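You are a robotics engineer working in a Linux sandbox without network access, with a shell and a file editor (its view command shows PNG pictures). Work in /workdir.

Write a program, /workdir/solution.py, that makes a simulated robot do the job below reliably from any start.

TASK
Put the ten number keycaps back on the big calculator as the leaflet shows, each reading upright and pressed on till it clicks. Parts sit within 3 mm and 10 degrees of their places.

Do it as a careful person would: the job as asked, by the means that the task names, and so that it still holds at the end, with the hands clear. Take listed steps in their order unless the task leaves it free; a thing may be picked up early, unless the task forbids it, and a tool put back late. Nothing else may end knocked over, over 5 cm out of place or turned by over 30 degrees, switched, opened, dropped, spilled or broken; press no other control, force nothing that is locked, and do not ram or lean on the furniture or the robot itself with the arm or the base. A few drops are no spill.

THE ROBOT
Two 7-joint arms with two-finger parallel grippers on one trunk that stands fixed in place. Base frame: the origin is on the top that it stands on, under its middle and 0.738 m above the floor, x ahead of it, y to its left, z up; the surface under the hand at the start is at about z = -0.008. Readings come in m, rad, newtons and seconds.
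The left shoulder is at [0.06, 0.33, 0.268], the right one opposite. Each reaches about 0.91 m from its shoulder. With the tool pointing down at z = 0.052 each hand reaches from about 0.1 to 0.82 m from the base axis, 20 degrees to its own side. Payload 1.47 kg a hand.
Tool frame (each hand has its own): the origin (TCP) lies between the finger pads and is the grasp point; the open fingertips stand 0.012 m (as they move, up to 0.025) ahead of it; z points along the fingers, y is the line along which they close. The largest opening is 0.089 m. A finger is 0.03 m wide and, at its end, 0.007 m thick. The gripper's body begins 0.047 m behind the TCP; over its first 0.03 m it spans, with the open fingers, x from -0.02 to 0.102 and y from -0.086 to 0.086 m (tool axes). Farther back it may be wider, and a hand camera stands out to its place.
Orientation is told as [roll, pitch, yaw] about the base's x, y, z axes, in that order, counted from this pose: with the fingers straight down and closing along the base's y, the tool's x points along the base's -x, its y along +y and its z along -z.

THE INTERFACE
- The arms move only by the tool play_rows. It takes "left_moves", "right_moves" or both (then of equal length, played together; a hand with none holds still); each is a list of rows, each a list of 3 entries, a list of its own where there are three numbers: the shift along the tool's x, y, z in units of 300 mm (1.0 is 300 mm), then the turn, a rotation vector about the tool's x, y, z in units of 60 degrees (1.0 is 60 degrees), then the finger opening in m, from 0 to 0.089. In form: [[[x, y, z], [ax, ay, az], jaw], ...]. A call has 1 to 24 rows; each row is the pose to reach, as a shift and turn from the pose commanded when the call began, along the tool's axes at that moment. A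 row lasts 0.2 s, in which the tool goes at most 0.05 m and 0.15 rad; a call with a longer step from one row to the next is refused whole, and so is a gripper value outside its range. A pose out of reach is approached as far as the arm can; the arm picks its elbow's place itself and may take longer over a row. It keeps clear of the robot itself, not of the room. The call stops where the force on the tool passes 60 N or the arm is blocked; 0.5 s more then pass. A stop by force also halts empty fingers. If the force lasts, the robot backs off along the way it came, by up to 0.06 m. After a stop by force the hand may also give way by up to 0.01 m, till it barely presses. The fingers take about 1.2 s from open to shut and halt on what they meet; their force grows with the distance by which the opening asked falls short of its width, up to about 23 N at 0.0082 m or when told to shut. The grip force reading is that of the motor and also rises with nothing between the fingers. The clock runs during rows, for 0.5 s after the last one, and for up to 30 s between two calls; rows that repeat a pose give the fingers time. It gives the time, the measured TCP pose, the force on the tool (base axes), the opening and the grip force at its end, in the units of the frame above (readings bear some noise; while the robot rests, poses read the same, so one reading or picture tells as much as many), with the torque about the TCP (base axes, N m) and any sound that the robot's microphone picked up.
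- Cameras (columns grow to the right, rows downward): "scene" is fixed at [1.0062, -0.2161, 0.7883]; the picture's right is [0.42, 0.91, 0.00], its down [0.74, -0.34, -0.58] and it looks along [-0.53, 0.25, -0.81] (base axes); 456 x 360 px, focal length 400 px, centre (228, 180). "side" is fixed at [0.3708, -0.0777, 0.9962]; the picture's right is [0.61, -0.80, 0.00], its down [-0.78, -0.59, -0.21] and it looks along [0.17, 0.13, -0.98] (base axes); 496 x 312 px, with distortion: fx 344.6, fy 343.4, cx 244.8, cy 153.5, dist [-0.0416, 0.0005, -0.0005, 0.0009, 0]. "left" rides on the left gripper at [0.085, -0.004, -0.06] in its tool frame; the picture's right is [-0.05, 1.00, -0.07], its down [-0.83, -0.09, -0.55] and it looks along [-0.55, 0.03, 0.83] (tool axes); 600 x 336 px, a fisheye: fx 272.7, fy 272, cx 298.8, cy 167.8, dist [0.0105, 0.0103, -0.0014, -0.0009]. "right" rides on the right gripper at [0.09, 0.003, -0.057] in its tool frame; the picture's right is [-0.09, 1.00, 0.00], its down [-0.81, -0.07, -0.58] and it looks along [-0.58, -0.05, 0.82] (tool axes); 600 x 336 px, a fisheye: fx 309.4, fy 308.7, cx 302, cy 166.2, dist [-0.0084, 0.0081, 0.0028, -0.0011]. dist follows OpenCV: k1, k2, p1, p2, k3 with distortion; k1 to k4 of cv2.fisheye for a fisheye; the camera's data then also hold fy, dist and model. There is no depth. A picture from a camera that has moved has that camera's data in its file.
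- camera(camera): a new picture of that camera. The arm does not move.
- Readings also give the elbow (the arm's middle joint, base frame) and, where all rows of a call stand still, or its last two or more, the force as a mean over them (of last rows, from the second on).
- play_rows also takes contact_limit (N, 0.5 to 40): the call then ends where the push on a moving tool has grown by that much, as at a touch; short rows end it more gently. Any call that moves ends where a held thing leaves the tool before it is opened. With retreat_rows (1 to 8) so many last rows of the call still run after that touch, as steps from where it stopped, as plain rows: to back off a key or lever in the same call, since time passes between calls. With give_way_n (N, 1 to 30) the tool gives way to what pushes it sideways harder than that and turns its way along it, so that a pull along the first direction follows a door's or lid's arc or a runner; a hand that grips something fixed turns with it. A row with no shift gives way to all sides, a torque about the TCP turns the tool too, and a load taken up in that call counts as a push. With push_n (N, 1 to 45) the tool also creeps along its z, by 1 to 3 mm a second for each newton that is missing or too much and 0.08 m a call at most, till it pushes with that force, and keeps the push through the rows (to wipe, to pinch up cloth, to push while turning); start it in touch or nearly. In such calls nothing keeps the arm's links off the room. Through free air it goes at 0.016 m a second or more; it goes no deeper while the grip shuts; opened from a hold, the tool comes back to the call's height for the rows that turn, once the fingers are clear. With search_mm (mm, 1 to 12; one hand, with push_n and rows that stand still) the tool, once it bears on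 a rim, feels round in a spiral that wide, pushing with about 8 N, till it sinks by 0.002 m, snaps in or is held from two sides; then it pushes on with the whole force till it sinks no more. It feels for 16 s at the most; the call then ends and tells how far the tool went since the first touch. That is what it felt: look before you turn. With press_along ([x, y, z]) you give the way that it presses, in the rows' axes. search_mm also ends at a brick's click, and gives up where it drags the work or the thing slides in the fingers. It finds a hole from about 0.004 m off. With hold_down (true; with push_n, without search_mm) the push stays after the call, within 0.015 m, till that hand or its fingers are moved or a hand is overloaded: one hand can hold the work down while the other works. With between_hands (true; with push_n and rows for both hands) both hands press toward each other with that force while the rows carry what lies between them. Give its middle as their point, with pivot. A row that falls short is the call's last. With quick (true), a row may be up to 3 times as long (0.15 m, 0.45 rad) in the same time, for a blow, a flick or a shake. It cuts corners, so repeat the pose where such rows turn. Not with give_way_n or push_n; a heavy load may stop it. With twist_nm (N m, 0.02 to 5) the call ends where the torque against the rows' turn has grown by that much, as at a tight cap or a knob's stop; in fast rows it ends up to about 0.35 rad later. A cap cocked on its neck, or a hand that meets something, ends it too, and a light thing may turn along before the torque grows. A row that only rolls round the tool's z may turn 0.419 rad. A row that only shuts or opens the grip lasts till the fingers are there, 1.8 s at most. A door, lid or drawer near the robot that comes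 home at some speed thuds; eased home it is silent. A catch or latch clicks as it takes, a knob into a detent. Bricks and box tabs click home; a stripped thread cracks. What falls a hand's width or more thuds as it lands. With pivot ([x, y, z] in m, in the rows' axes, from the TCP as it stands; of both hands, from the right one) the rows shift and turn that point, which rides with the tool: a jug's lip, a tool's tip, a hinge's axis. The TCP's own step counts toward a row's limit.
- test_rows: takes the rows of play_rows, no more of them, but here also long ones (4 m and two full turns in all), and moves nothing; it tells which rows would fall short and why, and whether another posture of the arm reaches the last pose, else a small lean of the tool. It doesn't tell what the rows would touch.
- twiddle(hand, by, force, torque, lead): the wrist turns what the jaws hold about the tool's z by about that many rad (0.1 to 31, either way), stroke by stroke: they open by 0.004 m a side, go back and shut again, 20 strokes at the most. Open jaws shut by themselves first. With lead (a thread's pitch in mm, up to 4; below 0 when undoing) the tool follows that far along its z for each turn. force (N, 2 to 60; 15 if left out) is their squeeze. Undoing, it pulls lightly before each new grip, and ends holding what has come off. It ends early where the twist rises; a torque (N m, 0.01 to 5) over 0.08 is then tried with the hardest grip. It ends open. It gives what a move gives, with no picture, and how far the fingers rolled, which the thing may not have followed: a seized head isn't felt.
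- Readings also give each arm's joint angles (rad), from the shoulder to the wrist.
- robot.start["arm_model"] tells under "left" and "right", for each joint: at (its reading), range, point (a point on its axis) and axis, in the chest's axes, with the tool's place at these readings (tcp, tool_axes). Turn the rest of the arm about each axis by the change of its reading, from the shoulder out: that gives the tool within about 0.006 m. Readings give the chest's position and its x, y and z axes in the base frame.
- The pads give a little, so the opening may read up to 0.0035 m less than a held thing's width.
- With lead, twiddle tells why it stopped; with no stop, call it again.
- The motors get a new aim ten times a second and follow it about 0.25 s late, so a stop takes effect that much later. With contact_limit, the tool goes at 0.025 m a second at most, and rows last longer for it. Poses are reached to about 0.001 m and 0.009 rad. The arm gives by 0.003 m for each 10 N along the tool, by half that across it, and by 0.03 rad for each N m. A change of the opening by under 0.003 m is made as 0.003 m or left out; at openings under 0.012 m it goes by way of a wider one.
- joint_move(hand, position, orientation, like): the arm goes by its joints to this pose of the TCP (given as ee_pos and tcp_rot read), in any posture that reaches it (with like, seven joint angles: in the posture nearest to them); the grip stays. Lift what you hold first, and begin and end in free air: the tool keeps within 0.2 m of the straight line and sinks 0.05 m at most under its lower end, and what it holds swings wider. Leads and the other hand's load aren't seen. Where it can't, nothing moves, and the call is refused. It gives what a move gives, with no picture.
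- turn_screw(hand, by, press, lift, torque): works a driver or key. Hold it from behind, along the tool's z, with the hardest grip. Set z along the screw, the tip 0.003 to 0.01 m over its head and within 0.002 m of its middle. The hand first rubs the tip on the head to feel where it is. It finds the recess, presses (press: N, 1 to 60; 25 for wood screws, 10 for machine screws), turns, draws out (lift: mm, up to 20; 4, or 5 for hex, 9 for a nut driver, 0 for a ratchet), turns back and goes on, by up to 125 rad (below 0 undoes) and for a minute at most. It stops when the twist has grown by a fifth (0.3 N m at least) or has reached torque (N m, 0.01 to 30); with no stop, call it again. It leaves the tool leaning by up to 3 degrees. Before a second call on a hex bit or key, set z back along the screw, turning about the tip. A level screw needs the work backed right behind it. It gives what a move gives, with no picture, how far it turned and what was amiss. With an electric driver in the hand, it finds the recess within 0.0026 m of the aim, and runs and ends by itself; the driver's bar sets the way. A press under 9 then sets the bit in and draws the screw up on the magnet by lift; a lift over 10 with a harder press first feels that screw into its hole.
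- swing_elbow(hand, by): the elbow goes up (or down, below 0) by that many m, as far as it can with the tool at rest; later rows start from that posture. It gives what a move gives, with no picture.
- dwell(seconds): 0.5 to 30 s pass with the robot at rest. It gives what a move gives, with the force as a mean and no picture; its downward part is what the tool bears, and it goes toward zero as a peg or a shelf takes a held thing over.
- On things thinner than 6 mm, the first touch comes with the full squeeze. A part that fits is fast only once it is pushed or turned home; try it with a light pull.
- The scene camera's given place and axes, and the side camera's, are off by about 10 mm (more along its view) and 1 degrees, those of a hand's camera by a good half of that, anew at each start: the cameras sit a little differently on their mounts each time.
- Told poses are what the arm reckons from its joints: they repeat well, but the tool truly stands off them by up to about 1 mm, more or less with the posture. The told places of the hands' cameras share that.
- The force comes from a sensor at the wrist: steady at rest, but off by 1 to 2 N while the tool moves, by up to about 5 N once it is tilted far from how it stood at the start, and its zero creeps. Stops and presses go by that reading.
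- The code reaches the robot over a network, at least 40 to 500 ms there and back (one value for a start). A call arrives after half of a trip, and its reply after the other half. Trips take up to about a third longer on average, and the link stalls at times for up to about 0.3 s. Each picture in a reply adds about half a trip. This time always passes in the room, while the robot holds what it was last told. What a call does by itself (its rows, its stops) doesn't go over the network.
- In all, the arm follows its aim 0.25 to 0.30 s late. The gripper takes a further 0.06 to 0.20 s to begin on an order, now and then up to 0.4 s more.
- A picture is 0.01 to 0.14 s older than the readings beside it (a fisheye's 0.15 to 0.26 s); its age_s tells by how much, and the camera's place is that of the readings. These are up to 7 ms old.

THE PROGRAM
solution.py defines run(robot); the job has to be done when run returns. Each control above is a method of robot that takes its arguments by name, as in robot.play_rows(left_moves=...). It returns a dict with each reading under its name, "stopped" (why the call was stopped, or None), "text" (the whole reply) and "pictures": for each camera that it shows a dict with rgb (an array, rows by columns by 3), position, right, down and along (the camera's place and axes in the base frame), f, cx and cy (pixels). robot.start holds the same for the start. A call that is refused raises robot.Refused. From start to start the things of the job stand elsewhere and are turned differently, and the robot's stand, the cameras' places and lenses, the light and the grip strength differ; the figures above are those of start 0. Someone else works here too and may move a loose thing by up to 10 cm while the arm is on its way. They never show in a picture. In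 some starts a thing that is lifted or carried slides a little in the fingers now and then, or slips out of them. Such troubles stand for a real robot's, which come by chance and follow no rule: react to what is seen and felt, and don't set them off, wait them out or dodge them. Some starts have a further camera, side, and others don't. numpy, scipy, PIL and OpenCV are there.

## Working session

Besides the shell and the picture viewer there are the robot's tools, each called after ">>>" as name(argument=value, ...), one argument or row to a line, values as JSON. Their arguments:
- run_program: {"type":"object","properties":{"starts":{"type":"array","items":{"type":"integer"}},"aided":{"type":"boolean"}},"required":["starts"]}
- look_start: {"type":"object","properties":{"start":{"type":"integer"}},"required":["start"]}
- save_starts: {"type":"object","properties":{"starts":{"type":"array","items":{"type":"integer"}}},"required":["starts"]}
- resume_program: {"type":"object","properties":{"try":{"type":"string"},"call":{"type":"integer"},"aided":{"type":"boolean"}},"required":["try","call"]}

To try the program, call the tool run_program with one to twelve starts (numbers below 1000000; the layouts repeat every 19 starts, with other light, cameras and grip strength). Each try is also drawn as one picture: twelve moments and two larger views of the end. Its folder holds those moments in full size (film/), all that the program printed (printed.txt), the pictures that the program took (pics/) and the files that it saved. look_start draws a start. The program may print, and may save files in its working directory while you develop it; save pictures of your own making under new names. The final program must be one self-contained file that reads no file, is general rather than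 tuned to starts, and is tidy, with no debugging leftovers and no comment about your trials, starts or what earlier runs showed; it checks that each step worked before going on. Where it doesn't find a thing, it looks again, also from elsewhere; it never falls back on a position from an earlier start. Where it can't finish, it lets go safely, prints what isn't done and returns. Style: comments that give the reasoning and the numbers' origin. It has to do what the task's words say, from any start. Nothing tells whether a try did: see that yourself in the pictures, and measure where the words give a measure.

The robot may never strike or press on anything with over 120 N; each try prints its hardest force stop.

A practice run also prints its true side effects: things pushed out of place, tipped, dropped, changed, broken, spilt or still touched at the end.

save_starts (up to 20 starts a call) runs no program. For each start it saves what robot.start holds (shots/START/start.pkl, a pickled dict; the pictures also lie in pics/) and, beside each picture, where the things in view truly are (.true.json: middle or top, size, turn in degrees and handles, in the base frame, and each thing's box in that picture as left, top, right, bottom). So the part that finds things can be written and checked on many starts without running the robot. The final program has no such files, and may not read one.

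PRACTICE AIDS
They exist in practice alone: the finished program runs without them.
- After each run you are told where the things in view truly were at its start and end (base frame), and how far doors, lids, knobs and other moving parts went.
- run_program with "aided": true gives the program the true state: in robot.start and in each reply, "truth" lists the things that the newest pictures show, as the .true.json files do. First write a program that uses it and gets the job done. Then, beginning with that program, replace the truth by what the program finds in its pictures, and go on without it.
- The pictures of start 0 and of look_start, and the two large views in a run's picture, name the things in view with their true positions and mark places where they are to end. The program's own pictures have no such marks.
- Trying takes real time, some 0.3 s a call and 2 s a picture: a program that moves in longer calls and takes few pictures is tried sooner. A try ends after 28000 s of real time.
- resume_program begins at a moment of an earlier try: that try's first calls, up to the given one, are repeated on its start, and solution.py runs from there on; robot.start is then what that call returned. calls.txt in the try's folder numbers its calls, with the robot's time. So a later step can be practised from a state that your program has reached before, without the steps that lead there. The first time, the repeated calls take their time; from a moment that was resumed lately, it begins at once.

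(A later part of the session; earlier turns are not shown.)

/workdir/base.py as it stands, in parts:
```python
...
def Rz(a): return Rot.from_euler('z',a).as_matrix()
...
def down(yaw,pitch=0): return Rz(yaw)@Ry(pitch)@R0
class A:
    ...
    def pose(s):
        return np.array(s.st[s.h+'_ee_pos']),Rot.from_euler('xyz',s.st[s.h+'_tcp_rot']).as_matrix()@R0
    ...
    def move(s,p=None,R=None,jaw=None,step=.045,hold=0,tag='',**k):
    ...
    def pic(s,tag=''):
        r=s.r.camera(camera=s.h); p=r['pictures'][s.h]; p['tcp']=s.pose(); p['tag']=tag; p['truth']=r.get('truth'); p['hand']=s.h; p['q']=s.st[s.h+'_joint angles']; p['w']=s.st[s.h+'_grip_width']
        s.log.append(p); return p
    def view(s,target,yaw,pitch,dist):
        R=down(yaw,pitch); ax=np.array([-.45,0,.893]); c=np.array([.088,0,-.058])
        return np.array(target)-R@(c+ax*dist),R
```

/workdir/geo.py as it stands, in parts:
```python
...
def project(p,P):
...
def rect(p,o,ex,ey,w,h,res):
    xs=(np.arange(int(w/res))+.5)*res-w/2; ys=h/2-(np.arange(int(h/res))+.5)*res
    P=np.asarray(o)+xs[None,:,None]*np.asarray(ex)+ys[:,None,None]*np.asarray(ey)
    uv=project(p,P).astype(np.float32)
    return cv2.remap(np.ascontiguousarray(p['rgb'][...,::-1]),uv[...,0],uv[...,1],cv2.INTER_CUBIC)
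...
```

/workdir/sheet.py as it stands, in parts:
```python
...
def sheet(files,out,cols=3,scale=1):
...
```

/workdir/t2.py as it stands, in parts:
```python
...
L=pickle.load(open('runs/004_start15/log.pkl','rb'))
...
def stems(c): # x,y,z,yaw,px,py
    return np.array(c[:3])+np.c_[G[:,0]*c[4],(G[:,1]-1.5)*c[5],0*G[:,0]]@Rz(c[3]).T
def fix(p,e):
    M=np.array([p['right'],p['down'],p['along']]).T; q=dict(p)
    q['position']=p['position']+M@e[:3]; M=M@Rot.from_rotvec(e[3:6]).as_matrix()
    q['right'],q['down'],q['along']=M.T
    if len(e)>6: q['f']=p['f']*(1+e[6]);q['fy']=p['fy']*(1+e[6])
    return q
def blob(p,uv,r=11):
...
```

View /workdir/v/a.png

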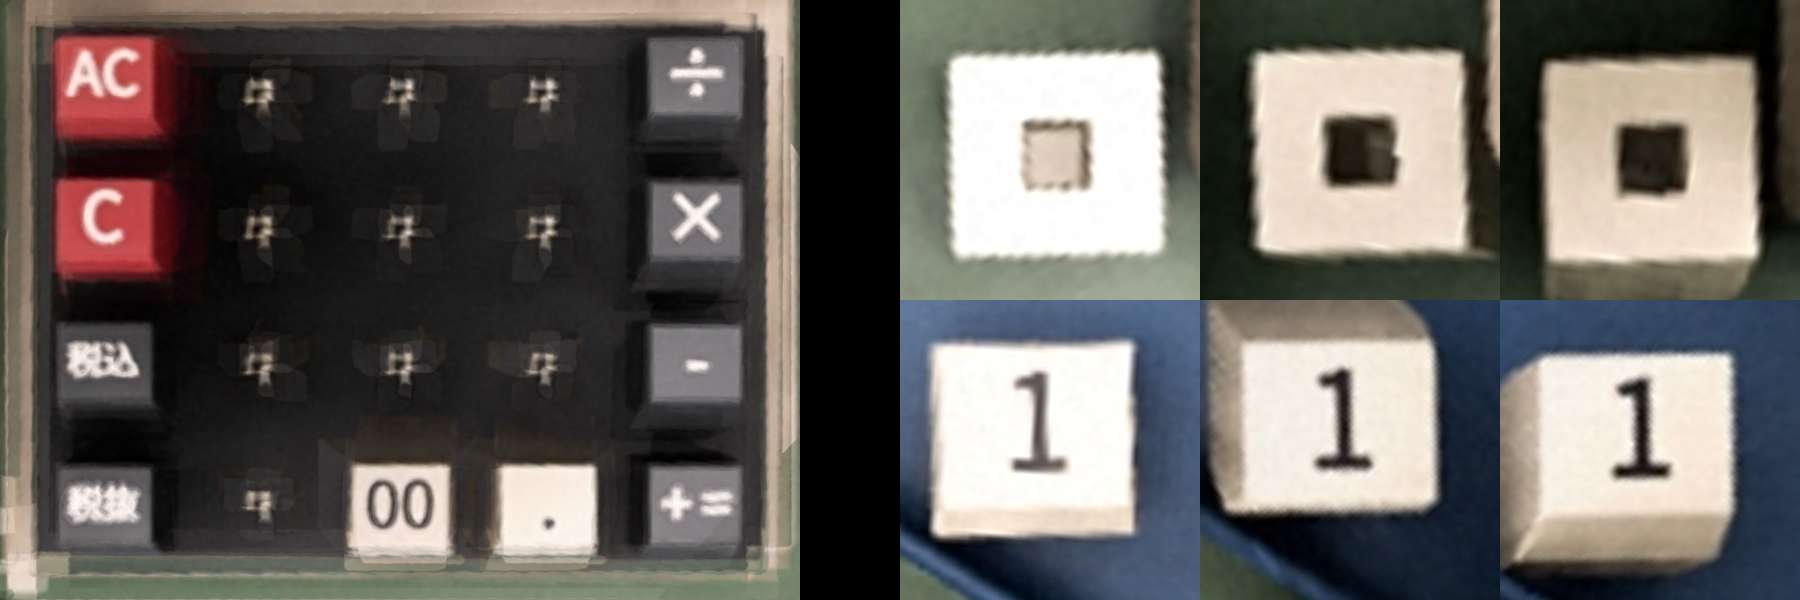

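```bash
cd /workdir; cat > t3.py <<'E'
from t2 import *
np.set_printoptions(suppress=True,linewidth=200)
x=np.load('x15.npy');P=L[:8]
obs=[np.array([blob(p,uv) for uv in project(fix(p,x[6:]),stems(x[:6]))]) for p in P]
def fix2(p,e):
    q=fix(p,e[:7])
    if len(e)>7: q['cx']=p['cx']+e[7]*300;q['cy']=p['cy']+e[8]*300; q['fy']*=1+e[9]; q['dist']=p['dist']+[e[10],0,0,0]
    return q
for n in (6,7,11):
    y=np.r_[stems(x[:6]).ravel(),x[6:],np.zeros(n-6)]
    f=lambda y:np.concatenate([(project(fix2(p,y[30:]),y[:30].reshape(-1,3))-o).ravel() for p,o in zip(P,obs)])
    y=least_squares(f,y,x_scale=1e-3).x; r=f(y).reshape(8,10,2)
    print(np.round((y[:30].reshape(-1,3)-[0.328,-0.073,-.002])@Rz(np.radians(-84))*1000,1).T,np.round(y[30:]*1000,1),r.std(),'\n',np.round(r.mean(1),2).T,np.round(r.std(1).mean(-1),2))
E
python3 t3.py
```

```text
[[-30.4  -0.8  29.1 -30.6  -0.9  28.9 -30.6  -1.   28.8 -30.7]
 [  3.5   3.4   3.4 -25.2 -25.3 -25.4 -53.9 -53.8 -53.9 -82.5]
 [ 24.8  24.3  24.8  24.9  24.7  24.7  25.6  25.6  25.8  26.3]] [  2.7  -3.8   7.7 -14.6  -6.9  -7.8] 0.3490462746210696 
 [[ 0.09 -0.15  0.08  0.13  0.36  0.18 -0.34 -0.35]
 [ 0.04  0.31  0.17  0.16 -0.1  -0.59 -0.27  0.28]] [0.12 0.26 0.24 0.18 0.21 0.24 0.2  0.29]
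[[-30.2  -0.8  28.8 -30.3  -0.9  28.6 -30.3  -0.9  28.5 -30.4]
 [  3.2   3.1   3.1 -25.3 -25.3 -25.5 -53.8 -53.7 -53.8 -82.1]
 [ 24.9  24.4  24.8  24.9  24.7  24.7  25.6  25.6  25.8  26.3]] [  2.6  -3.8   7.7 -15.   -6.6  -8.2   8.7] 0.34847666375340297 
 [[ 0.1  -0.15  0.07  0.13  0.36  0.18 -0.36 -0.33]
 [ 0.02  0.31  0.17  0.17 -0.09 -0.59 -0.26  0.27]] [0.12 0.26 0.24 0.17 0.21 0.23 0.2  0.28]
[[-31.3  -0.7  30.2 -31.6  -0.9  29.9 -31.7  -1.   29.8 -31.8]
 [  4.9   4.8   4.6 -24.7 -24.9 -25.1 -54.5 -54.5 -54.7 -83.9]
 [ 24.6  23.8  24.6  24.2  23.8  24.   25.   24.8  25.2  26.3]] [  2.8  -4.7   8.7  51.4  -9.4  -5.4 -37.3  -0.9 -64.1   0.9  30.8] 0.3407583003768942 
 [[ 0.05 -0.15  0.1   0.14  0.32  0.15 -0.28 -0.34]
 [-0.01  0.31  0.17  0.2  -0.11 -0.57 -0.25  0.27]] [0.11 0.27 0.24 0.2  0.2  0.23 0.21 0.28]
```

```bash
cd /workdir; cat > t4.py <<'E'
from t2 import *
x=np.load('x15.npy')
ims=[]
for p in [L[i] for i in (1,3,5,7)]:
    for uv in project(fix(p,x[6:]),stems(x[:6])):
        b=blob(p,uv);u,v=np.round(uv).astype(int)
        w=cv2.resize(p['rgb'][v-12:v+13,u-12:u+13,::-1],None,fx=5,fy=5,interpolation=0)
        w=(255*(w/255)**.7).astype(np.uint8)
        for q,c in ((uv,(0,0,255)),(b,(255,0,0))): cv2.circle(w,tuple(np.round((q-[u,v]+12.5)*5-.5).astype(int).tolist()),2,c,-1)
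        ims.append(w)
sheet(ims,'v/a.png',10)
E
python3 t4.py
```

```text
(no output)
```

View /workdir/v/a.png

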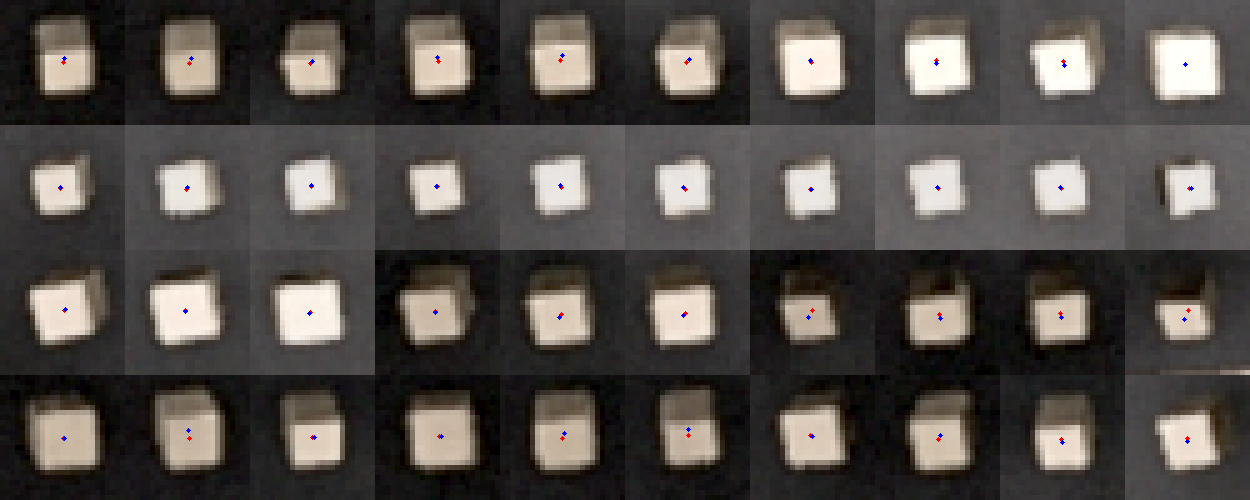

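```bash
cd /workdir; sed -i "s/ex=\[l for l in t\['text'\].split('\\\\n') if not l.startswith(('left_','right_','chest','time_s'))\]/ex=[l for l in t['text'].split('\\\\n') if not l.startswith(('left_','right_','chest','time_s','stopped','left joints','right joints'))]/" base.py; cat base.py > solution.py; cat >> solution.py <<'E'
def run(robot):
    log=[]; a=A(robot,'left',log)
    Q=Rz(np.radians(-84)); O=np.array([0.328,-0.073,-.002]); R=down(np.radians(6))
    S=O+Q@[-.0009,-.0253,0.028]
    a.move([.35,0.0,.31],jaw=.035)
    c=np.array([0.216,0.181,0.0148])
    a.move(c+[0,0,.1],R);a.move(c+[0,0,.04],R,hold=1);a.pic('pre')
    a.move(c+[0,0,.025-.008],R,tag='down');a.pic('around')
    a.move(jaw=.0,tag='grip');a.pic('grip')
    a.move(c+[0,0,.07],R,tag='lift');a.pic('lift')
    H=S+[0,0,.025+.0055]
    a.move(H+[0,0,.025],R,hold=1,tag='hover');a.pic('hover')
    a.move(H+[0,0,.004],R,hold=1,tag='hover');a.pic('hover')
    offs=[(0,d) for d in (3.5,2.5,2,1.5,-2.5,-2,-1.5)]+[(d,0) for d in (3,2.5,2,1.5,-3,-2.5,-2,-1.5)]+[(0,1),(0,-1),(1,0),(-1,0),(0,.5),(0,-.5),(.5,0),(-.5,0),(0,0)]
    for o in offs:
        d=Rz(np.radians(6))@[o[0]/1000,o[1]/1000,0]
        a.move(H+d+[0,0,.004],R,step=.004)
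        a.move(H+d+[0,0,-.008],R,step=.001,contact_limit=3)
        print(o,np.round(Rz(np.radians(6)).T@(a.pose()[0]-H)*1000,1),a.st['left_ft_force'],a.st['left_grip_width'],[k for k in a.st if not k.startswith(('left','right','chest'))][3:])
    a.pic('in')
    for i in range(14):
        a.move(a.pose()[0]+[0,0,-.0012],hold=2,tag='push')
        if a.st['left_ft_force'][2]>30: break
    a.pic('pushed')
    a.move(a.pose()[0]+[0,0,.002],hold=2,tag='back')
    a.move(jaw=.024,tag='open');a.move(H+[0,0,.02],R,tag='up');a.pic('after')
    p,R2=a.view(S,0.1,.45,.15);a.move(p,R2,hold=1);a.pic('top')
    pickle.dump(log,open('log.pkl','wb'))
E
```

```text
(no output)
```

>>> run_program(
  starts=[15],
  aided=true,
)

```text
start 15: the program ran to its end; ended at 126 s after 81 calls; force stops 0; side effects: none; picture: runs/005_start15/film.png
truly, at the start (base frame, m): big desk calculator middle [0.328, -0.073, 0.026], turned -84.0 degrees; number keycap middle [0.218, 0.017, 0.004], turned -83.0 degrees; number keycap middle [0.184, 0.123, 0.008], turned 73.0 degrees; number keycap middle [0.343, 0.104, 0.008], turned 50.0 degrees; number keycap middle [0.216, 0.181, 0.008], turned -84.0 degrees; number keycap middle [0.194, 0.254, 0.008], turned -30.0 degrees; number keycap middle [0.271, -0.263, 0.008], turned -159.0 degrees; number keycap middle [0.285, -0.332, 0.008], turned 28.0 degrees; number keycap middle [0.329, -0.235, 0.008], turned -73.0 degrees; number keycap middle [0.347, -0.285, 0.008], turned 162.0 degrees; number keycap middle [0.327, -0.362, 0.008], turned -161.0 degrees; calculator leaflet middle [0.546, -0.033, 0.13], turned -81.0 degrees; brown keycap tray middle [0.353, -0.305, 0.003], turned -80.0 degrees; blue keycap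 tray middle [0.251, 0.186, 0.003], turned -72.0 degrees
truly, at the end (base frame, m): big desk calculator middle [0.328, -0.073, 0.026], turned -85.0 degrees; number keycap middle [0.218, 0.017, 0.004], turned -83.0 degrees; number keycap middle [0.184, 0.123, 0.008], turned 73.0 degrees; number keycap middle [0.343, 0.104, 0.008], turned 50.0 degrees; number keycap middle [0.303, -0.075, 0.026], turned -84.0 degrees; number keycap middle [0.194, 0.254, 0.008], turned -30.0 degrees; number keycap middle [0.271, -0.263, 0.008], turned -159.0 degrees; number keycap middle [0.285, -0.332, 0.008], turned 28.0 degrees; number keycap middle [0.329, -0.235, 0.008], turned -73.0 degrees; number keycap middle [0.347, -0.285, 0.008], turned 162.0 degrees; number keycap middle [0.327, -0.362, 0.008], turned -161.0 degrees; calculator leaflet middle [0.546, -0.033, 0.13], turned -81.0 degrees; brown keycap tray middle [0.353, -0.305, 0.003], turned -80.0 degrees; blue keycap tray middle [0.251, 0.186, 0.003], turned -72.0 degrees
ft hand)', 'truth', 'pictures']
(1, 0) [-0.1 -0.1 -3.4] [-1.9, 0.1, -0.4] 0.0205 ['stopped in row 10 (left hand)', 'truth', 'pictures']
(-1, 0) [-0.7  0.  -6.8] [-0.1, 0.0, 0.9] 0.0205 ['stopped in row 13 (left hand)', 'truth', 'pictures']
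(0, 0.5) [-0.4  0.4 -3.2] [-0.2, -0.9, 0.2] 0.0205 ['stopped in row 11 (left hand)', 'truth', 'pictures']
(0, -0.5) [ 0.  -0.1 -3.2] [-0.9, -0.1, 0.3] 0.0205 ['stopped in row 10 (left hand)', 'truth', 'pictures']
(0.5, 0) [ 0.2 -0.4 -2.9] [-1.0, 0.0, 0.4] 0.0205 ['stopped in row 10 (left hand)', 'truth', 'pictures']
(-0.5, 0) [-0.3 -0.1 -6.9] [-0.2, 0.2, 0.7] 0.0205 ['stopped in row 12 (left hand)', 'truth', 'pictures']
(0, 0) [-0.2 -0.  -7. ] [-1.0, -0.8, 0.9] 0.0205 ['stopped in row 12 (left hand)', 'truth', 'pictures']
push 106.9 [0.3025, -0.0746, 0.0495] [-0.002, 0.004, 0.103] F [-1.8, -2.2, 2.9] [-0.03, -0.04, -0.01] w 0.0205 21.8 None [] []
push 108.2 [0.3025, -0.0747, 0.0495] [-0.002, 0.004, 0.103] F [-2.2, -1.4, 5.0] [-0.03, -0.02, -0.01] w 0.0205 21.8 None [] []
push 109.5 [0.3026, -0.0748, 0.0495] [-0.002, 0.004, 0.103] F [-2.9, -0.3, 7.3] [-0.02, -0.01, -0.02] w 0.0205 21.9 None [] []
push 110.7 [0.3026, -0.0751, 0.0494] [0.0, 0.002, 0.103] F [-4.1, 1.3, 11.9] [0.04, -0.01, -0.02] w 0.0205 21.8 None [] []
push 112.0 [0.3027, -0.0755, 0.0498] [0.0, 0.002, 0.103] F [-4.7, 2.5, 14.4] [0.08, 0.03, -0.01] w 0.0205 22.0 None [] []
push 113.3 [0.3027, -0.0756, 0.0498] [0.0, 0.002, 0.103] F [-5.5, 4.0, 16.9] [0.07, 0.02, -0.01] w 0.0205 22.2 None [] []
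push 114.5 [0.3027, -0.0756, 0.0498] [0.002, 0.002, 0.103] F [-5.9, 5.0, 19.2] [0.11, 0.05, -0.02] w 0.0205 21.8 None [] []
push 115.8 [0.3027, -0.0756, 0.0497] [0.002, 0.002, 0.101] F [-6.4, 6.2, 21.6] [0.13, 0.08, -0.02] w 0.0205 21.6 None [] []
push 117.1 [0.3027, -0.0756, 0.0497] [0.002, 0.002, 0.101] F [-6.9, 7.2, 24.0] [0.16, 0.11, -0.02] w 0.0205 21.8 None [] []
push 118.3 [0.3027, -0.0757, 0.0497] [0.004, 0.002, 0.101] F [-8.1, 9.2, 28.7] [0.23, 0.14, -0.03] w 0.0205 21.4 None [] []
push 119.6 [0.3027, -0.0757, 0.0497] [0.004, 0.002, 0.101] F [-8.8, 10.3, 31.1] [0.24, 0.14, -0.03] w 0.0205 21.6 None [] []
back 121.1 [0.3027, -0.0757, 0.0497] [0.002, 0.002, 0.101] F [-7.7, 8.3, 26.6] [0.21, 0.1, -0.03] w 0.0205 21.7 None [] []
open 123.3 [0.3027, -0.075, 0.0498] [0.002, 0.003, 0.105] F [-0.5, 0.2, 0.6] [-0.03, -0.08, -0.01] w 0.0239 0.1 None [] []
up 124.2 [0.3035, -0.0739, 0.0653] [-0.002, 0.0, 0.105] F [0.2, 0.0, 0.2] [0.0, 0.02, -0.03] w 0.0239 0.2 None [] []
```

```bash
cd /workdir; head -27 runs/005_start15/printed.txt | sed "s/, 'truth', 'pictures'//; s/ (left hand)//"; grep -ci "click\|sound" runs/005_start15/printed.txt;  python3 -c "
import pickle;from sheet import *
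L=pickle.load(open('runs/005_start15/log.pkl','rb'))
f=lambda p:p['rgb'][...,::-1].copy()
up=lambda p:cv2.resize(f(p)[186:336,190:420],None,fx=2,fy=2,interpolation=cv2.INTER_CUBIC)
sheet([up(L[i]) for i in (1,2,3,5,7,8)]+[cv2.resize(f(L[i]),None,fx=.766,fy=.766) for i in (4,8,9)],'v/a.png',3)"
```

```text
down 6.6 [0.2158, 0.1811, 0.0312] [0.003, 0.002, 0.105] F [-0.5, -0.4, 0.5] [0.05, -0.06, 0.0] w 0.0347 0.1 None [] []
grip 8.8 [0.2159, 0.1809, 0.0314] [0.001, 0.0, 0.105] F [0.0, -0.5, 0.7] [0.07, 0.0, 0.0] w 0.0205 21.8 None [] []
lift 10.1 [0.2157, 0.1818, 0.0849] [0.0, 0.0, 0.105] F [-0.1, 0.0, -0.1] [0.01, -0.01, -0.01] w 0.0205 21.7 None [] []
hover 12.5 [0.3029, -0.0754, 0.0816] [-0.002, 0.0, 0.103] F [-0.2, 0.2, 0.2] [-0.03, -0.04, -0.01] w 0.0205 22.3 None [] []
hover 13.8 [0.3027, -0.0742, 0.0608] [-0.002, 0.0, 0.105] F [-0.1, -0.2, 0.3] [0.03, -0.02, 0.0] w 0.0205 21.5 None [] []
(0, 3.5) [-0.1  3.7 -0.9] [0.1, -0.2, 1.0] 0.0205 ['stopped in row 8']
(0, 2.5) [-0.4  2.5 -1.2] [-0.1, 0.0, 0.8] 0.0205 ['stopped in row 8']
(0, 2) [-0.3  0.9 -2.4] [0.0, -1.7, 0.7] 0.0205 ['stopped in row 11']
(0, 1.5) [ 0.2  0.3 -2.8] [-0.3, -1.3, 0.7] 0.0205 ['stopped in row 10']
(0, -2.5) [ 0.1 -1.6 -2.3] [-0.7, 0.2, 0.5] 0.0205 ['stopped in row 9']
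(0, -2) [ 0.3 -2.4 -1.3] [0.0, 0.3, 0.4] 0.0205 ['stopped in row 8']
(0, -1.5) [ 0.2 -0.8 -3.2] [-0.7, 0.0, 0.4] 0.0205 ['stopped in row 10']
(3, 0) [ 3.2 -0.2 -1.1] [-0.3, -0.5, 0.9] 0.0205 ['stopped in row 8']
(2.5, 0) [ 2.2 -0.3 -1.1] [-0.3, -0.1, 1.1] 0.0205 ['stopped in row 8']
(2, 0) [ 2.4 -0.2 -1.2] [-0.4, -0.2, 1.1] 0.0205 ['stopped in row 8']
(1.5, 0) [ 0.7  0.1 -2.3] [-0.8, 0.0, 0.7] 0.0205 ['stopped in row 10']
(-3, 0) [-1.9  0.  -2.4] [1.8, 0.1, 1.2] 0.0205 ['stopped in row 11']
(-2.5, 0) [-2.1 -0.3 -1.9] [0.6, 0.3, 1.1] 0.0205 ['stopped in row 9']
(-2, 0) [-1.1  0.3 -3.9] [2.5, -1.2, -0.6] 0.0205 ['stopped in row 11']
(-1.5, 0) [-1.  -0.4 -6.5] [0.8, -0.5, 0.1] 0.0205 ['stopped in row 13']
(0, 1) [ 0.1  0.2 -2.8] [-0.3, -1.1, 0.6] 0.0205 ['stopped in row 11']
(0, -1) [-0.2 -0.5 -6.9] [-0.7, 0.2, 0.0] 0.0205 ['stopped in row 13']
(1, 0) [-0.1 -0.1 -3.4] [-1.9, 0.1, -0.4] 0.0205 ['stopped in row 10']
(-1, 0) [-0.7  0.  -6.8] [-0.1, 0.0, 0.9] 0.0205 ['stopped in row 13']
(0, 0.5) [-0.4  0.4 -3.2] [-0.2, -0.9, 0.2] 0.0205 ['stopped in row 11']
(0, -0.5) [ 0.  -0.1 -3.2] [-0.9, -0.1, 0.3] 0.0205 ['stopped in row 10']
(0.5, 0) [ 0.2 -0.4 -2.9] [-1.0, 0.0, 0.4] 0.0205 ['stopped in row 10']
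0
```

View /workdir/v/a.png

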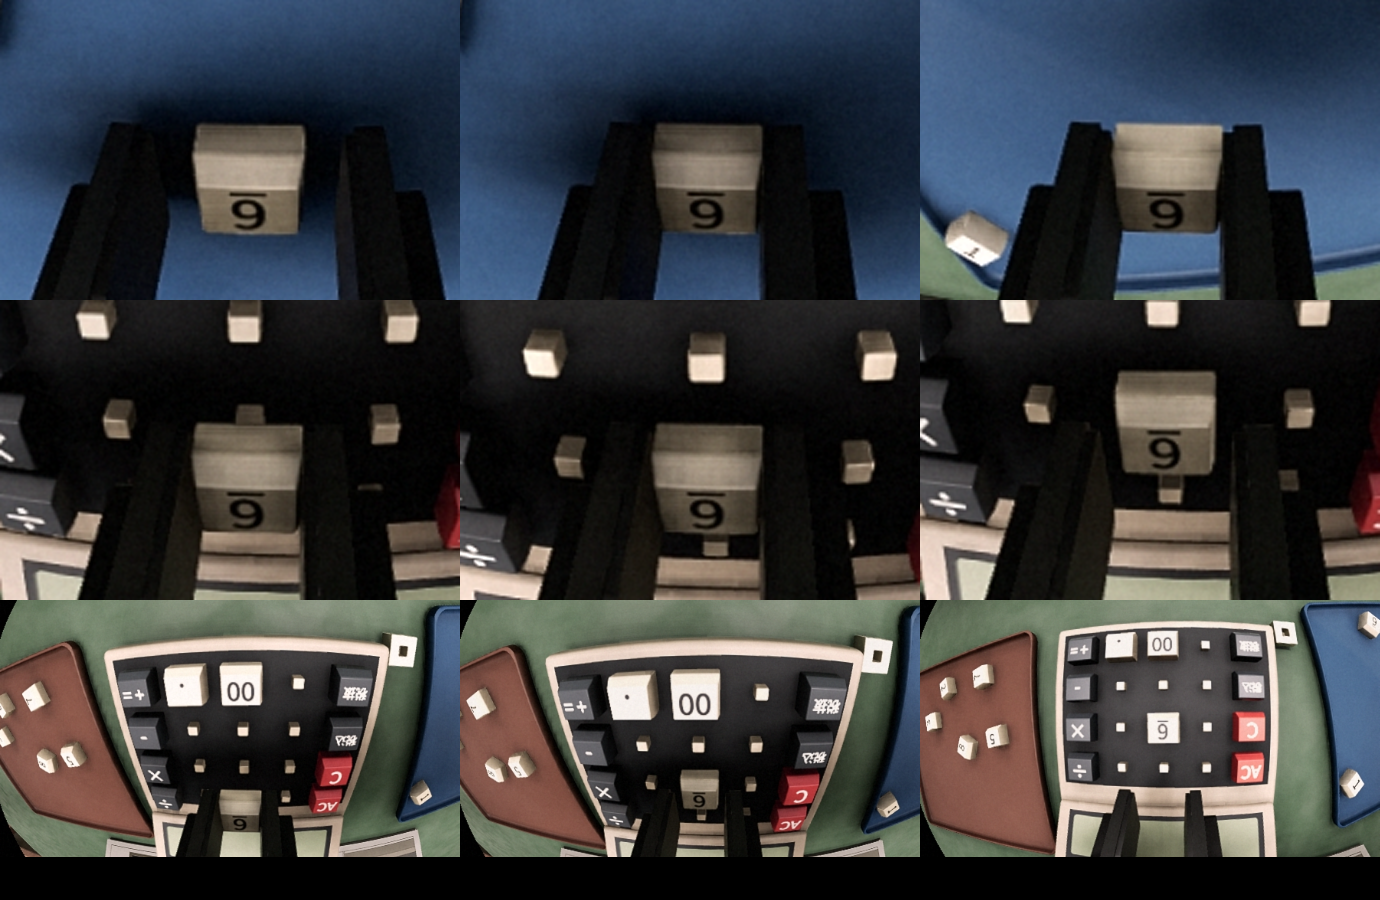

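```bash
cd /workdir; cat > t5.py <<'E'
from t2 import *
x=np.load('x15.npy'); M=pickle.load(open('runs/005_start15/log.pkl','rb')); R=Rz(np.radians(-84))
sheet([rect(fix(M[i],x[6:]),c,R[:,0],R[:,1],.03,.03,.00015) for i,c in ((0,[.216,.181,.0148]),(9,[.303,-.075,.032]))],'v/a.png',2)
E
python3 t5.py
cat base.py > solution.py; cat >> solution.py <<'E'
def run(robot):
    log=[]; a=A(robot,'left',log)
    Q=Rz(np.radians(-84)); O=np.array([0.328,-0.073,-.002]); R=down(np.radians(6))
    a.move([.35,0.0,.31],jaw=.035)
    for c,yaw,stems in (([0.216,0.181,0.0148],-84,([.0289,-.0253],[.0289,.0034])),([0.194,0.254,.0148],-30,([-.0306,-.0825],))):
      c=np.array(c);Rp=down(np.radians(yaw+90))
      a.move(c+[0,0,.1],Rp,jaw=.035);a.move(c+[0,0,.04],Rp,hold=1);a.pic('pre')
      a.move(c+[0,0,.025-.006],Rp,tag='down')
      a.move(jaw=.0,tag='grip')
      a.move(c+[0,0,.07],Rp,tag='lift')
      for st in stems:
        S=O+Q@[*st,0.028]
        H=S+[0,0,.025+.0075]
        a.move(H+[0,0,.025],R,hold=1)
        a.move(H+[0,0,.004],R,hold=1,tag='hover');a.pic('hover')
        a.move(H+[0,0,-.012],R,step=.001,contact_limit=8,tag='touch')
        for f in (5,10,15,20,28,36):
            a.move(hold=4,push_n=f,tag=f'push{f}')
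        print(a.st['text'][-500:])
        a.move(H+[0,0,.004],R,step=.001,contact_limit=4,tag='pull')
        if a.st['stopped']: break
      a.move(hold=2,tag='rest')
      a.move(jaw=.025,tag='open');a.move(H+[0,0,.02],R,tag='up');a.pic('after')
    p,R2=a.view(S,0.1,.45,.15);a.move(p,R2,hold=1);a.pic('top')
    pickle.dump(log,open('log.pkl','wb'))
E
```

```text
(no output)
```

View /workdir/v/a.png

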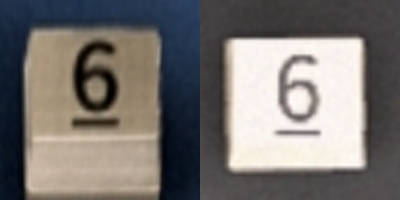

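>>> run_program(
  starts=[15],
  aided=true,
)

```text
start 15: the program ran to its end; ended at 82 s after 56 calls; force stops 0; side effects: none; picture: runs/006_start15/film.png
truly, at the start (base frame, m): big desk calculator middle [0.328, -0.073, 0.026], turned -84.0 degrees; number keycap middle [0.218, 0.017, 0.004], turned -83.0 degrees; number keycap middle [0.184, 0.123, 0.008], turned 73.0 degrees; number keycap middle [0.343, 0.104, 0.008], turned 50.0 degrees; number keycap middle [0.216, 0.181, 0.008], turned -84.0 degrees; number keycap middle [0.194, 0.254, 0.008], turned -30.0 degrees; number keycap middle [0.271, -0.263, 0.008], turned -159.0 degrees; number keycap middle [0.285, -0.332, 0.008], turned 28.0 degrees; number keycap middle [0.329, -0.235, 0.008], turned -73.0 degrees; number keycap middle [0.347, -0.285, 0.008], turned 162.0 degrees; number keycap middle [0.327, -0.362, 0.008], turned -161.0 degrees; calculator leaflet middle [0.546, -0.033, 0.13], turned -81.0 degrees; brown keycap tray middle [0.353, -0.305, 0.003], turned -80.0 degrees; blue keycap tray middle [0.251, 0.186, 0.003], turned -72.0 degrees
truly, at the end (base frame, m): big desk calculator middle [0.334, -0.072, 0.026], turned -84.0 degrees; number keycap middle [0.218, 0.017, 0.004], turned -83.0 degrees; number keycap middle [0.184, 0.123, 0.008], turned 73.0 degrees; number keycap middle [0.343, 0.104, 0.008], turned 50.0 degrees; number keycap middle [0.333, -0.102, 0.029], turned -73.0 degrees; number keycap middle [0.194, 0.254, 0.008], turned -30.0 degrees; number keycap middle [0.271, -0.263, 0.008], turned -159.0 degrees; number keycap middle [0.285, -0.332, 0.008], turned 28.0 degrees; number keycap middle [0.329, -0.235, 0.008], turned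 -73.0 degrees; number keycap middle [0.347, -0.285, 0.008], turned 162.0 degrees; number keycap middle [0.327, -0.362, 0.008], turned -161.0 degrees; calculator leaflet middle [0.546, -0.033, 0.13], turned -81.0 degrees; blue keycap tray middle [0.251, 0.186, 0.003], turned -72.0 degrees; brown keycap tray middle [0.353, -0.305, 0.003], turned -80.0 degrees
-0.01] w 0.0248 0.1 None [] []
down 52.8 [0.1961, 0.2531, 0.073] [0.009, -0.007, 1.052] F [-0.4, -0.1, 0.7] [0.02, -0.05, 0.0] w 0.0347 0.0 None ['left hand out of reach, approached as far as the arm can: row 1 (row 1: joint 2, 4 at its end (1 is at the shoulder); short by 0.04 m and 0.017 rad)'] []
grip 54.3 [0.1963, 0.2532, 0.073] [0.009, -0.007, 1.052] F [-0.4, -0.2, 0.7] [0.03, -0.05, 0.0] w 0.0 18.4 None [] []
lift 55.1 [0.1942, 0.2536, 0.085] [-0.003, 0.0, 1.044] F [-0.4, -0.1, 0.3] [0.0, -0.06, -0.02] w 0.0 18.0 None [] []
hover 58.5 [0.2431, -0.0509, 0.0629] [0.002, -0.007, 0.101] F [-0.1, -0.2, 0.3] [0.04, -0.05, -0.01] w 0.0 18.0 None [] []
touch 62.7 [0.2427, -0.0516, 0.0496] [-0.005, 0.003, 0.108] F [-0.5, 2.2, 7.4] [0.06, -0.15, -0.01] w 0.0 17.6 None [] []
push5 64.4 [0.2427, -0.0517, 0.0496] [-0.004, 0.003, 0.108] F [-0.3, 0.5, 3.5] [0.05, -0.12, -0.01] w 0.0 18.0 None [] []
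push10 66.1 [0.2427, -0.0517, 0.0496] [-0.005, 0.002, 0.108] F [-0.9, 3.2, 9.5] [0.08, -0.15, 0.02] w 0.0 17.8 None [] []
push15 67.8 [0.2427, -0.0517, 0.0495] [-0.005, 0.0, 0.108] F [-1.2, 4.9, 13.9] [0.12, -0.18, 0.01] w 0.0 17.8 None [] []
push20 69.4 [0.2426, -0.0517, 0.0495] [-0.005, -0.001, 0.11] F [-1.6, 7.4, 20.0] [0.17, -0.21, 0.04] w 0.0 17.7 None [] []
push28 71.1 [0.2426, -0.0517, 0.0494] [-0.007, -0.003, 0.11] F [-2.2, 10.7, 28.5] [0.25, -0.25, 0.05] w 0.0 17.8 None [] []
push36 72.8 [0.2425, -0.0517, 0.0494] [-0.007, -0.007, 0.11] F [-2.6, 13.5, 35.0] [0.27, -0.3, 0.07] w 0.0 17.8 None [] []
[0.4118, -0.4337, 0.3093]
right_tcp_rot: [0.0, 0.0, 0.0]
right_ft_force: [0.2, 0.2, 0.5]
right_mean force: [-0.1, 0.19, 0.49]
right_ft_torque: [-0.03, 0.03, 0.01]
right_grip_width: 0.0887
right_grasp_force: 0.0
right_joint angles: [-0.977, -0.463, 0.557, 2.176, 0.243, 1.372, 2.625]
right_elbow: [0.0321, -0.239, 0.5499]
left joints allow a turn about the tool's z of: [1.92, -4.014]
chest position: [-0.0001, 0.0, 0.2678]
chest axes: [[1.0, 0.0, 0.0003], [0.0, 1.0, -0.0001], [-0.0003, 0.0001, 1.0]]
pull 76.2 [0.2427, -0.0516, 0.0496] [-0.005, 0.002, 0.103] F [-1.3, 0.2, 8.7] [0.02, -0.09, 0.01] w 0.0 17.7 None [] []
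rest 77.5 [0.2427, -0.0516, 0.0496] [-0.005, 0.002, 0.103] F [-1.3, 0.1, 8.7] [0.03, -0.1, 0.01] w 0.0 17.8 None [] []
open 79.2 [0.2429, -0.0518, 0.0497] [-0.005, 0.002, 0.103] F [0.4, -1.6, 0.4] [-0.05, -0.08, -0.01] w 0.0248 0.0 None [] []
up 80.1 [0.2427, -0.0496, 0.075] [0.005, 0.005, 0.101] F [-0.4, 0.1, 0.4] [-0.01, -0.05, -0.01] w 0.0248 0.2 None [] []
```

```bash
cd /workdir; grep -v "^right\|^chest\|^left\|^\[" runs/006_start15/printed.txt | head -26 | sed "s/ (left hand).*\[\] \[\]//" | cut -c1-220
```

```text
down 5.8 [0.2164, 0.1807, 0.0345] [-0.002, 0.003, 0.105] F [0.0, 0.2, 0.4] [-0.02, 0.0, 0.01] w 0.0347 0.1 None [] []
grip 7.0 [0.2163, 0.1809, 0.0342] [-0.002, 0.003, 0.105] F [-0.4, 0.0, 0.4] [-0.01, -0.06, 0.0] w 0.0201 21.8 None [] []
lift 8.1 [0.2163, 0.1811, 0.0848] [0.002, -0.003, 0.105] F [0.1, 0.3, 0.4] [-0.02, 0.02, -0.01] w 0.0189 21.9 None [] []
hover 11.4 [0.3056, -0.1047, 0.0626] [-0.004, 0.003, 0.105] F [0.2, -0.2, -0.2] [0.03, 0.03, 0.01] w 0.0189 21.9 None [] []
touch 14.8 [0.3059, -0.1038, 0.0554] [-0.002, 0.003, 0.103] F [0.0, 0.6, 1.0] [0.05, 0.0, -0.01] w 0.0189 21.2 stopped in row 13
push5 16.4 [0.3059, -0.104, 0.0553] [0.002, 0.003, 0.105] F [-0.8, 3.7, 5.7] [0.17, 0.01, -0.01] w 0.0189 22.2 None [] []
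push10 18.1 [0.306, -0.1041, 0.0552] [0.004, 0.002, 0.105] F [-1.7, 5.5, 10.2] [0.26, 0.06, -0.02] w 0.0189 21.7 None [] []
push15 19.8 [0.3061, -0.1041, 0.0552] [0.005, 0.002, 0.105] F [-2.9, 7.8, 14.8] [0.3, 0.09, -0.02] w 0.0189 21.8 None [] []
push20 21.6 [0.3062, -0.1042, 0.0552] [0.005, 0.002, 0.103] F [-3.8, 9.7, 19.3] [0.37, 0.13, -0.03] w 0.0189 22.3 None [] []
push28 23.2 [0.3061, -0.1042, 0.0551] [0.005, 0.0, 0.105] F [-4.7, 12.8, 27.2] [0.47, 0.14, -0.04] w 0.0189 22.3 None [] []
push36 25.0 [0.3062, -0.1046, 0.055] [0.009, 0.001, 0.103] F [-7.6, 17.4, 36.6] [0.6, 0.24, -0.05] w 0.0189 22.2 None [] []
 [0.4119, -0.4337, 0.3094]
pull 27.2 [0.3059, -0.1043, 0.0551] [0.002, -0.005, 0.106] F [-2.7, 9.1, 18.5] [0.36, 0.1, -0.03] w 0.0189 22.0 None [] []
hover 29.4 [0.3347, -0.1023, 0.0626] [0.002, -0.003, 0.103] F [-0.4, -0.1, 0.3] [0.02, -0.06, 0.0] w 0.0189 21.7 None [] []
touch 31.9 [0.3345, -0.1024, 0.061] [0.002, -0.002, 0.105] F [-0.1, 0.2, 1.0] [-0.03, -0.01, -0.01] w 0.0189 21.8 stopped in row 8
push5 33.5 [0.3344, -0.1022, 0.061] [0.002, -0.003, 0.103] F [-0.6, 0.8, 4.9] [0.04, -0.01, 0.01] w 0.0189 22.0 None [] []
push10 35.2 [0.3346, -0.1024, 0.061] [-0.002, -0.007, 0.103] F [-0.8, 0.8, 9.6] [0.06, -0.03, 0.01] w 0.0189 22.1 None [] []
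push15 36.9 [0.3353, -0.1033, 0.061] [0.0, -0.009, 0.105] F [-1.1, 2.5, 13.4] [0.15, -0.06, 0.02] w 0.0189 21.8 None [] []
push20 38.8 [0.3355, -0.1034, 0.0609] [0.002, -0.009, 0.105] F [-2.8, 5.2, 19.7] [0.28, -0.03, 0.03] w 0.0189 21.5 None [] []
push28 40.5 [0.3358, -0.1034, 0.0608] [0.003, -0.011, 0.105] F [-4.6, 8.7, 28.0] [0.42, 0.03, 0.05] w 0.0189 22.1 None [] []
push36 42.1 [0.3363, -0.1035, 0.0608] [0.007, -0.012, 0.104] F [-6.7, 12.3, 36.5] [0.57, 0.04, 0.07] w 0.0189 22.0 None [] []
.4119, -0.4337, 0.3094]
pull 43.7 [0.3369, -0.1031, 0.061] [-0.004, -0.004, 0.109] F [-0.4, 0.3, 1.5] [0.02, -0.03, 0.0] w 0.0189 22.4 stopped in row 4
rest 45.0 [0.3369, -0.1032, 0.061] [-0.004, -0.004, 0.109] F [-0.2, 0.2, 0.8] [0.0, -0.03, 0.0] w 0.0189 21.6 None [] []
open 46.0 [0.3369, -0.1032, 0.0609] [-0.004, -0.004, 0.109] F [-0.3, -0.1, 0.4] [0.01, -0.05, 0.0] w 0.0248 0.2 None [] []
up 46.9 [0.334, -0.1007, 0.0779] [-0.003, 0.002, 0.106] F [0.1, -0.1, 0.3] [0.03, 0.01, -0.01] w 0.0248 0.1 None [] []
```

```bash
cd /workdir; grep -i "^touch\|^pull\|click\|sound" runs/006_start15/printed.txt | cut -c90-400|head -3; sed -n 9,19p runs/006_start15/calls.txt | cut -c1-150
cat base.py > solution.py; cat >> solution.py <<'E'
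def run(robot):
    log=[]; a=A(robot,'left',log)
    known=set(robot.start)|{'left_mean force','right_mean force',"left joints allow a turn about the tool's z of"}
    f0=robot.play_rows
    class W:
        def play_rows(s,**k):
            r=f0(**k)
            for q in r:
                if q not in known and not q.startswith('stopped in'): print('   NEW',q,':',r[q])
            if 'click' in r['text']: print('CLICK')
            return r
        camera=staticmethod(robot.camera)
    a.r=W()
    Q=Rz(np.radians(-84)); O=np.array([0.328,-0.073,-.002]); R=down(np.radians(6))
    a.move([.35,0.0,.31],jaw=.035)
    for c,yaw,st,kw in (([0.216,0.181,0.0148],-84,[.0289,-.0253],dict(give_way_n=1)),([0.184,0.123,.0148],73-360,[.0289,.0034],dict(search_mm=3))):
        c=np.array(c);Rp=down(np.radians(yaw+90))
        a.move(c+[0,0,.1],down(-1),jaw=.035);a.move(c+[0,0,.1],Rp,jaw=.035);a.move(c+[0,0,.04],Rp,hold=1);a.pic('pre')
        a.move(c+[0,0,.025-.011],Rp,tag='down')
        a.move(jaw=.0,tag='grip')
        a.move(c+[0,0,.07],Rp,tag='lift')
        S=O+Q@[*st,0.028]
        H=S+[0,0,.025+.0025]
        a.move(H+[0,0,.025],R,hold=1)
        a.move(H+[0,0,.004],R,hold=1,tag='hover');a.pic('hover')
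        a.move(H+[0,0,-.012],R,step=.001,contact_limit=4,tag='touch')
        for f in (5,10,20,30,38,45):
            a.move(hold=8,push_n=f,tag=f'push{f}',**kw)
        a.move(hold=6,push_n=1,tag='ease')
        for i in range(5): a.move(a.pose()[0]+[0,0,.0007],hold=2,tag='pull')
        a.move(hold=8,push_n=10,tag='again')
        a.move(hold=6,push_n=1,tag='ease')
        a.move(jaw=.024,tag='open');a.move(H+[0,0,.02],R,tag='up');a.pic('after')
        a.move(jaw=0)
        for s2 in (st,[-.0009,-.0825]):
            S=O+Q@[*s2,0.028]
            a.move(S+[0,0,.04],R); a.move(S+[0,0,.02],R,step=.001,contact_limit=3,tag='top')
            if s2 is st:
                a.move(hold=10,push_n=45,give_way_n=1,tag='press');a.move(hold=6,push_n=1,tag='ease')
            a.move(S+[0,0,.045],R)
    p,R2=a.view(S,0.1,.45,.15);a.move(p,R2,hold=1);a.pic('top')
    pickle.dump(log,open('log.pkl','wb'))
E
```

```text
 -0.01] w 0.0189 21.2 stopped in row 13 (left hand): the force on the tool changed by as much as was asked; the commanded pose now lies on the row's line, as far along as the tool got [] []
, -0.03] w 0.0189 22.0 None [] []
01, -0.01] w 0.0189 21.8 stopped in row 8 (left hand): the force on the tool changed by as much as was asked; the commanded pose now lies on the row's line, as far along as the tool got [] []
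9 11.4 s play_rows
10 11.5 s camera
11 14.8 s play_rows
12 16.4 s play_rows
13 18.1 s play_rows
14 19.8 s play_rows
15 21.6 s play_rows
16 23.2 s play_rows
17 25.0 s play_rows
18 27.2 s play_rows
19 28.3 s play_rows
```

>>> run_program(
  starts=[15],
)

```text
start 15: the program ran to its end; ended at 206 s after 77 calls; force stops 0; side effects: none; picture: runs/007_start15/film.png
truly, at the start (base frame, m): big desk calculator middle [0.328, -0.073, 0.026], turned -84.0 degrees; number keycap middle [0.218, 0.017, 0.004], turned -83.0 degrees; number keycap middle [0.184, 0.123, 0.008], turned 73.0 degrees; number keycap middle [0.343, 0.104, 0.008], turned 50.0 degrees; number keycap middle [0.216, 0.181, 0.008], turned -84.0 degrees; number keycap middle [0.194, 0.254, 0.008], turned -30.0 degrees; number keycap middle [0.271, -0.263, 0.008], turned -159.0 degrees; number keycap middle [0.285, -0.332, 0.008], turned 28.0 degrees; number keycap middle [0.329, -0.235, 0.008], turned -73.0 degrees; number keycap middle [0.347, -0.285, 0.008], turned 162.0 degrees; number keycap middle [0.327, -0.362, 0.008], turned -161.0 degrees; calculator leaflet middle [0.546, -0.033, 0.13], turned -81.0 degrees; brown keycap tray middle [0.353, -0.305, 0.003], turned -80.0 degrees; blue keycap tray middle [0.251, 0.186, 0.003], turned -72.0 degrees
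truly, at the end (base frame, m): big desk calculator middle [0.317, -0.055, 0.026], turned -88.0 degrees; number keycap middle [0.216, 0.042, 0.004], turned -73.0 degrees; number keycap middle [0.182, 0.129, 0.008], turned 72.0 degrees; number keycap middle [0.34, 0.107, 0.008], turned 49.0 degrees; number keycap middle [0.293, -0.084, 0.026], turned -85.0 degrees; number keycap middle [0.194, 0.26, 0.008], turned -31.0 degrees; number keycap middle [0.271, -0.263, 0.008], turned -159.0 degrees; number keycap middle [0.285, -0.332, 0.008], turned 28.0 degrees; number keycap middle [0.329, -0.235, 0.008], turned -73.0 degrees; number keycap middle [0.347, -0.285, 0.008], turned 162.0 degrees; number keycap middle [0.327, -0.362, 0.008], turned -161.0 degrees; calculator leaflet middle [0.546, -0.033, 0.13], turned -81.0 degrees; brown keycap tray middle [0.353, -0.305, 0.003], turned -80.0 degrees; blue keycap tray middle [0.249, 0.191, 0.003], turned -73.0 degrees
the first touch : [0.0025, 0.004, -0.002]
push38 156.0 [0.3346, -0.0903, 0.046] [-0.011, -0.051, 0.111] F [-1.7, 1.5, 7.9] [-0.03, -0.14, 0.02] w 0.0 17.9 None ['the left tool went since the first touch: [0.0025, 0.004, -0.002]'] []
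   NEW the left tool went since the first touch : [0.0006, -0.002, 0.0003]
push45 172.8 [0.3353, -0.0923, 0.0462] [-0.005, -0.047, 0.11] F [-4.5, 3.7, 7.2] [0.04, -0.06, 0.07] w 0.0 17.5 None ['the left tool went since the first touch: [0.0006, -0.002, 0.0003]'] []
ease 174.9 [0.3369, -0.0925, 0.0474] [-0.005, -0.047, 0.112] F [-0.5, 0.0, 0.2] [-0.01, -0.07, 0.0] w 0.0 17.8 None [] []
pull 176.2 [0.3367, -0.0925, 0.0482] [-0.005, -0.047, 0.112] F [0.0, 0.2, 0.2] [-0.02, 0.0, 0.0] w 0.0 18.2 None [] []
pull 177.4 [0.3366, -0.0925, 0.0481] [-0.005, -0.047, 0.112] F [-0.1, 0.2, 0.1] [-0.02, -0.01, 0.0] w 0.0 17.9 None [] []
pull 178.7 [0.3367, -0.0925, 0.0492] [-0.005, -0.047, 0.112] F [-0.2, 0.3, 0.5] [-0.04, -0.03, 0.0] w 0.0 17.8 None [] []
pull 180.0 [0.3366, -0.0925, 0.0502] [-0.005, -0.047, 0.112] F [0.0, 0.3, 0.5] [-0.04, 0.01, 0.0] w 0.0 17.8 None [] []
pull 181.2 [0.3365, -0.0925, 0.0502] [-0.005, -0.047, 0.112] F [0.0, 0.2, 0.5] [-0.03, 0.0, 0.0] w 0.0 17.7 None [] []
again 183.7 [0.3366, -0.0925, 0.0472] [-0.007, -0.052, 0.112] F [-2.0, 4.9, 10.4] [0.11, -0.18, 0.02] w 0.0 17.7 None [] []
ease 185.8 [0.3366, -0.0924, 0.0474] [-0.005, -0.047, 0.111] F [-1.4, 0.7, 2.2] [-0.01, -0.04, 0.0] w 0.0 17.8 None [] []
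open 187.1 [0.3367, -0.092, 0.0472] [-0.005, -0.047, 0.11] F [-0.5, 1.8, -0.3] [0.06, -0.1, -0.02] w 0.0248 0.0 None [] []
up 187.9 [0.3343, -0.1019, 0.0746] [-0.002, 0.0, 0.111] F [-0.6, -0.3, 0.6] [0.02, -0.1, 0.01] w 0.0239 0.1 None [] []
top 193.2 [0.335, -0.1015, 0.0562] [-0.001, 0.0, 0.103] F [-0.3, 0.2, 1.0] [-0.03, -0.05, -0.01] w 0.0 17.7 stopped in row 12 (left hand): the force on the tool changed by as much as was asked; the commanded pose now lies on the row's line, as far along as the tool got [] []
press 196.1 [0.3357, -0.101, 0.0557] [-0.026, 0.038, 0.1] F [1.8, 0.4, 44.2] [-0.14, 0.11, -0.02] w 0.0 17.8 None [] []
ease 198.2 [0.3334, -0.0931, 0.0513] [0.007, 0.044, 0.101] F [-0.6, 0.0, 0.4] [0.0, -0.09, 0.0] w 0.0 17.4 None [] []
top 203.5 [0.2459, -0.0809, 0.0562] [-0.002, -0.002, 0.1] F [0.5, 1.0, 3.9] [0.05, 0.05, -0.01] w 0.0 17.1 stopped in row 13 (left hand): the force on the tool changed by as much as was asked; the commanded pose now lies on the row's line, as far along as the tool got [] []
```

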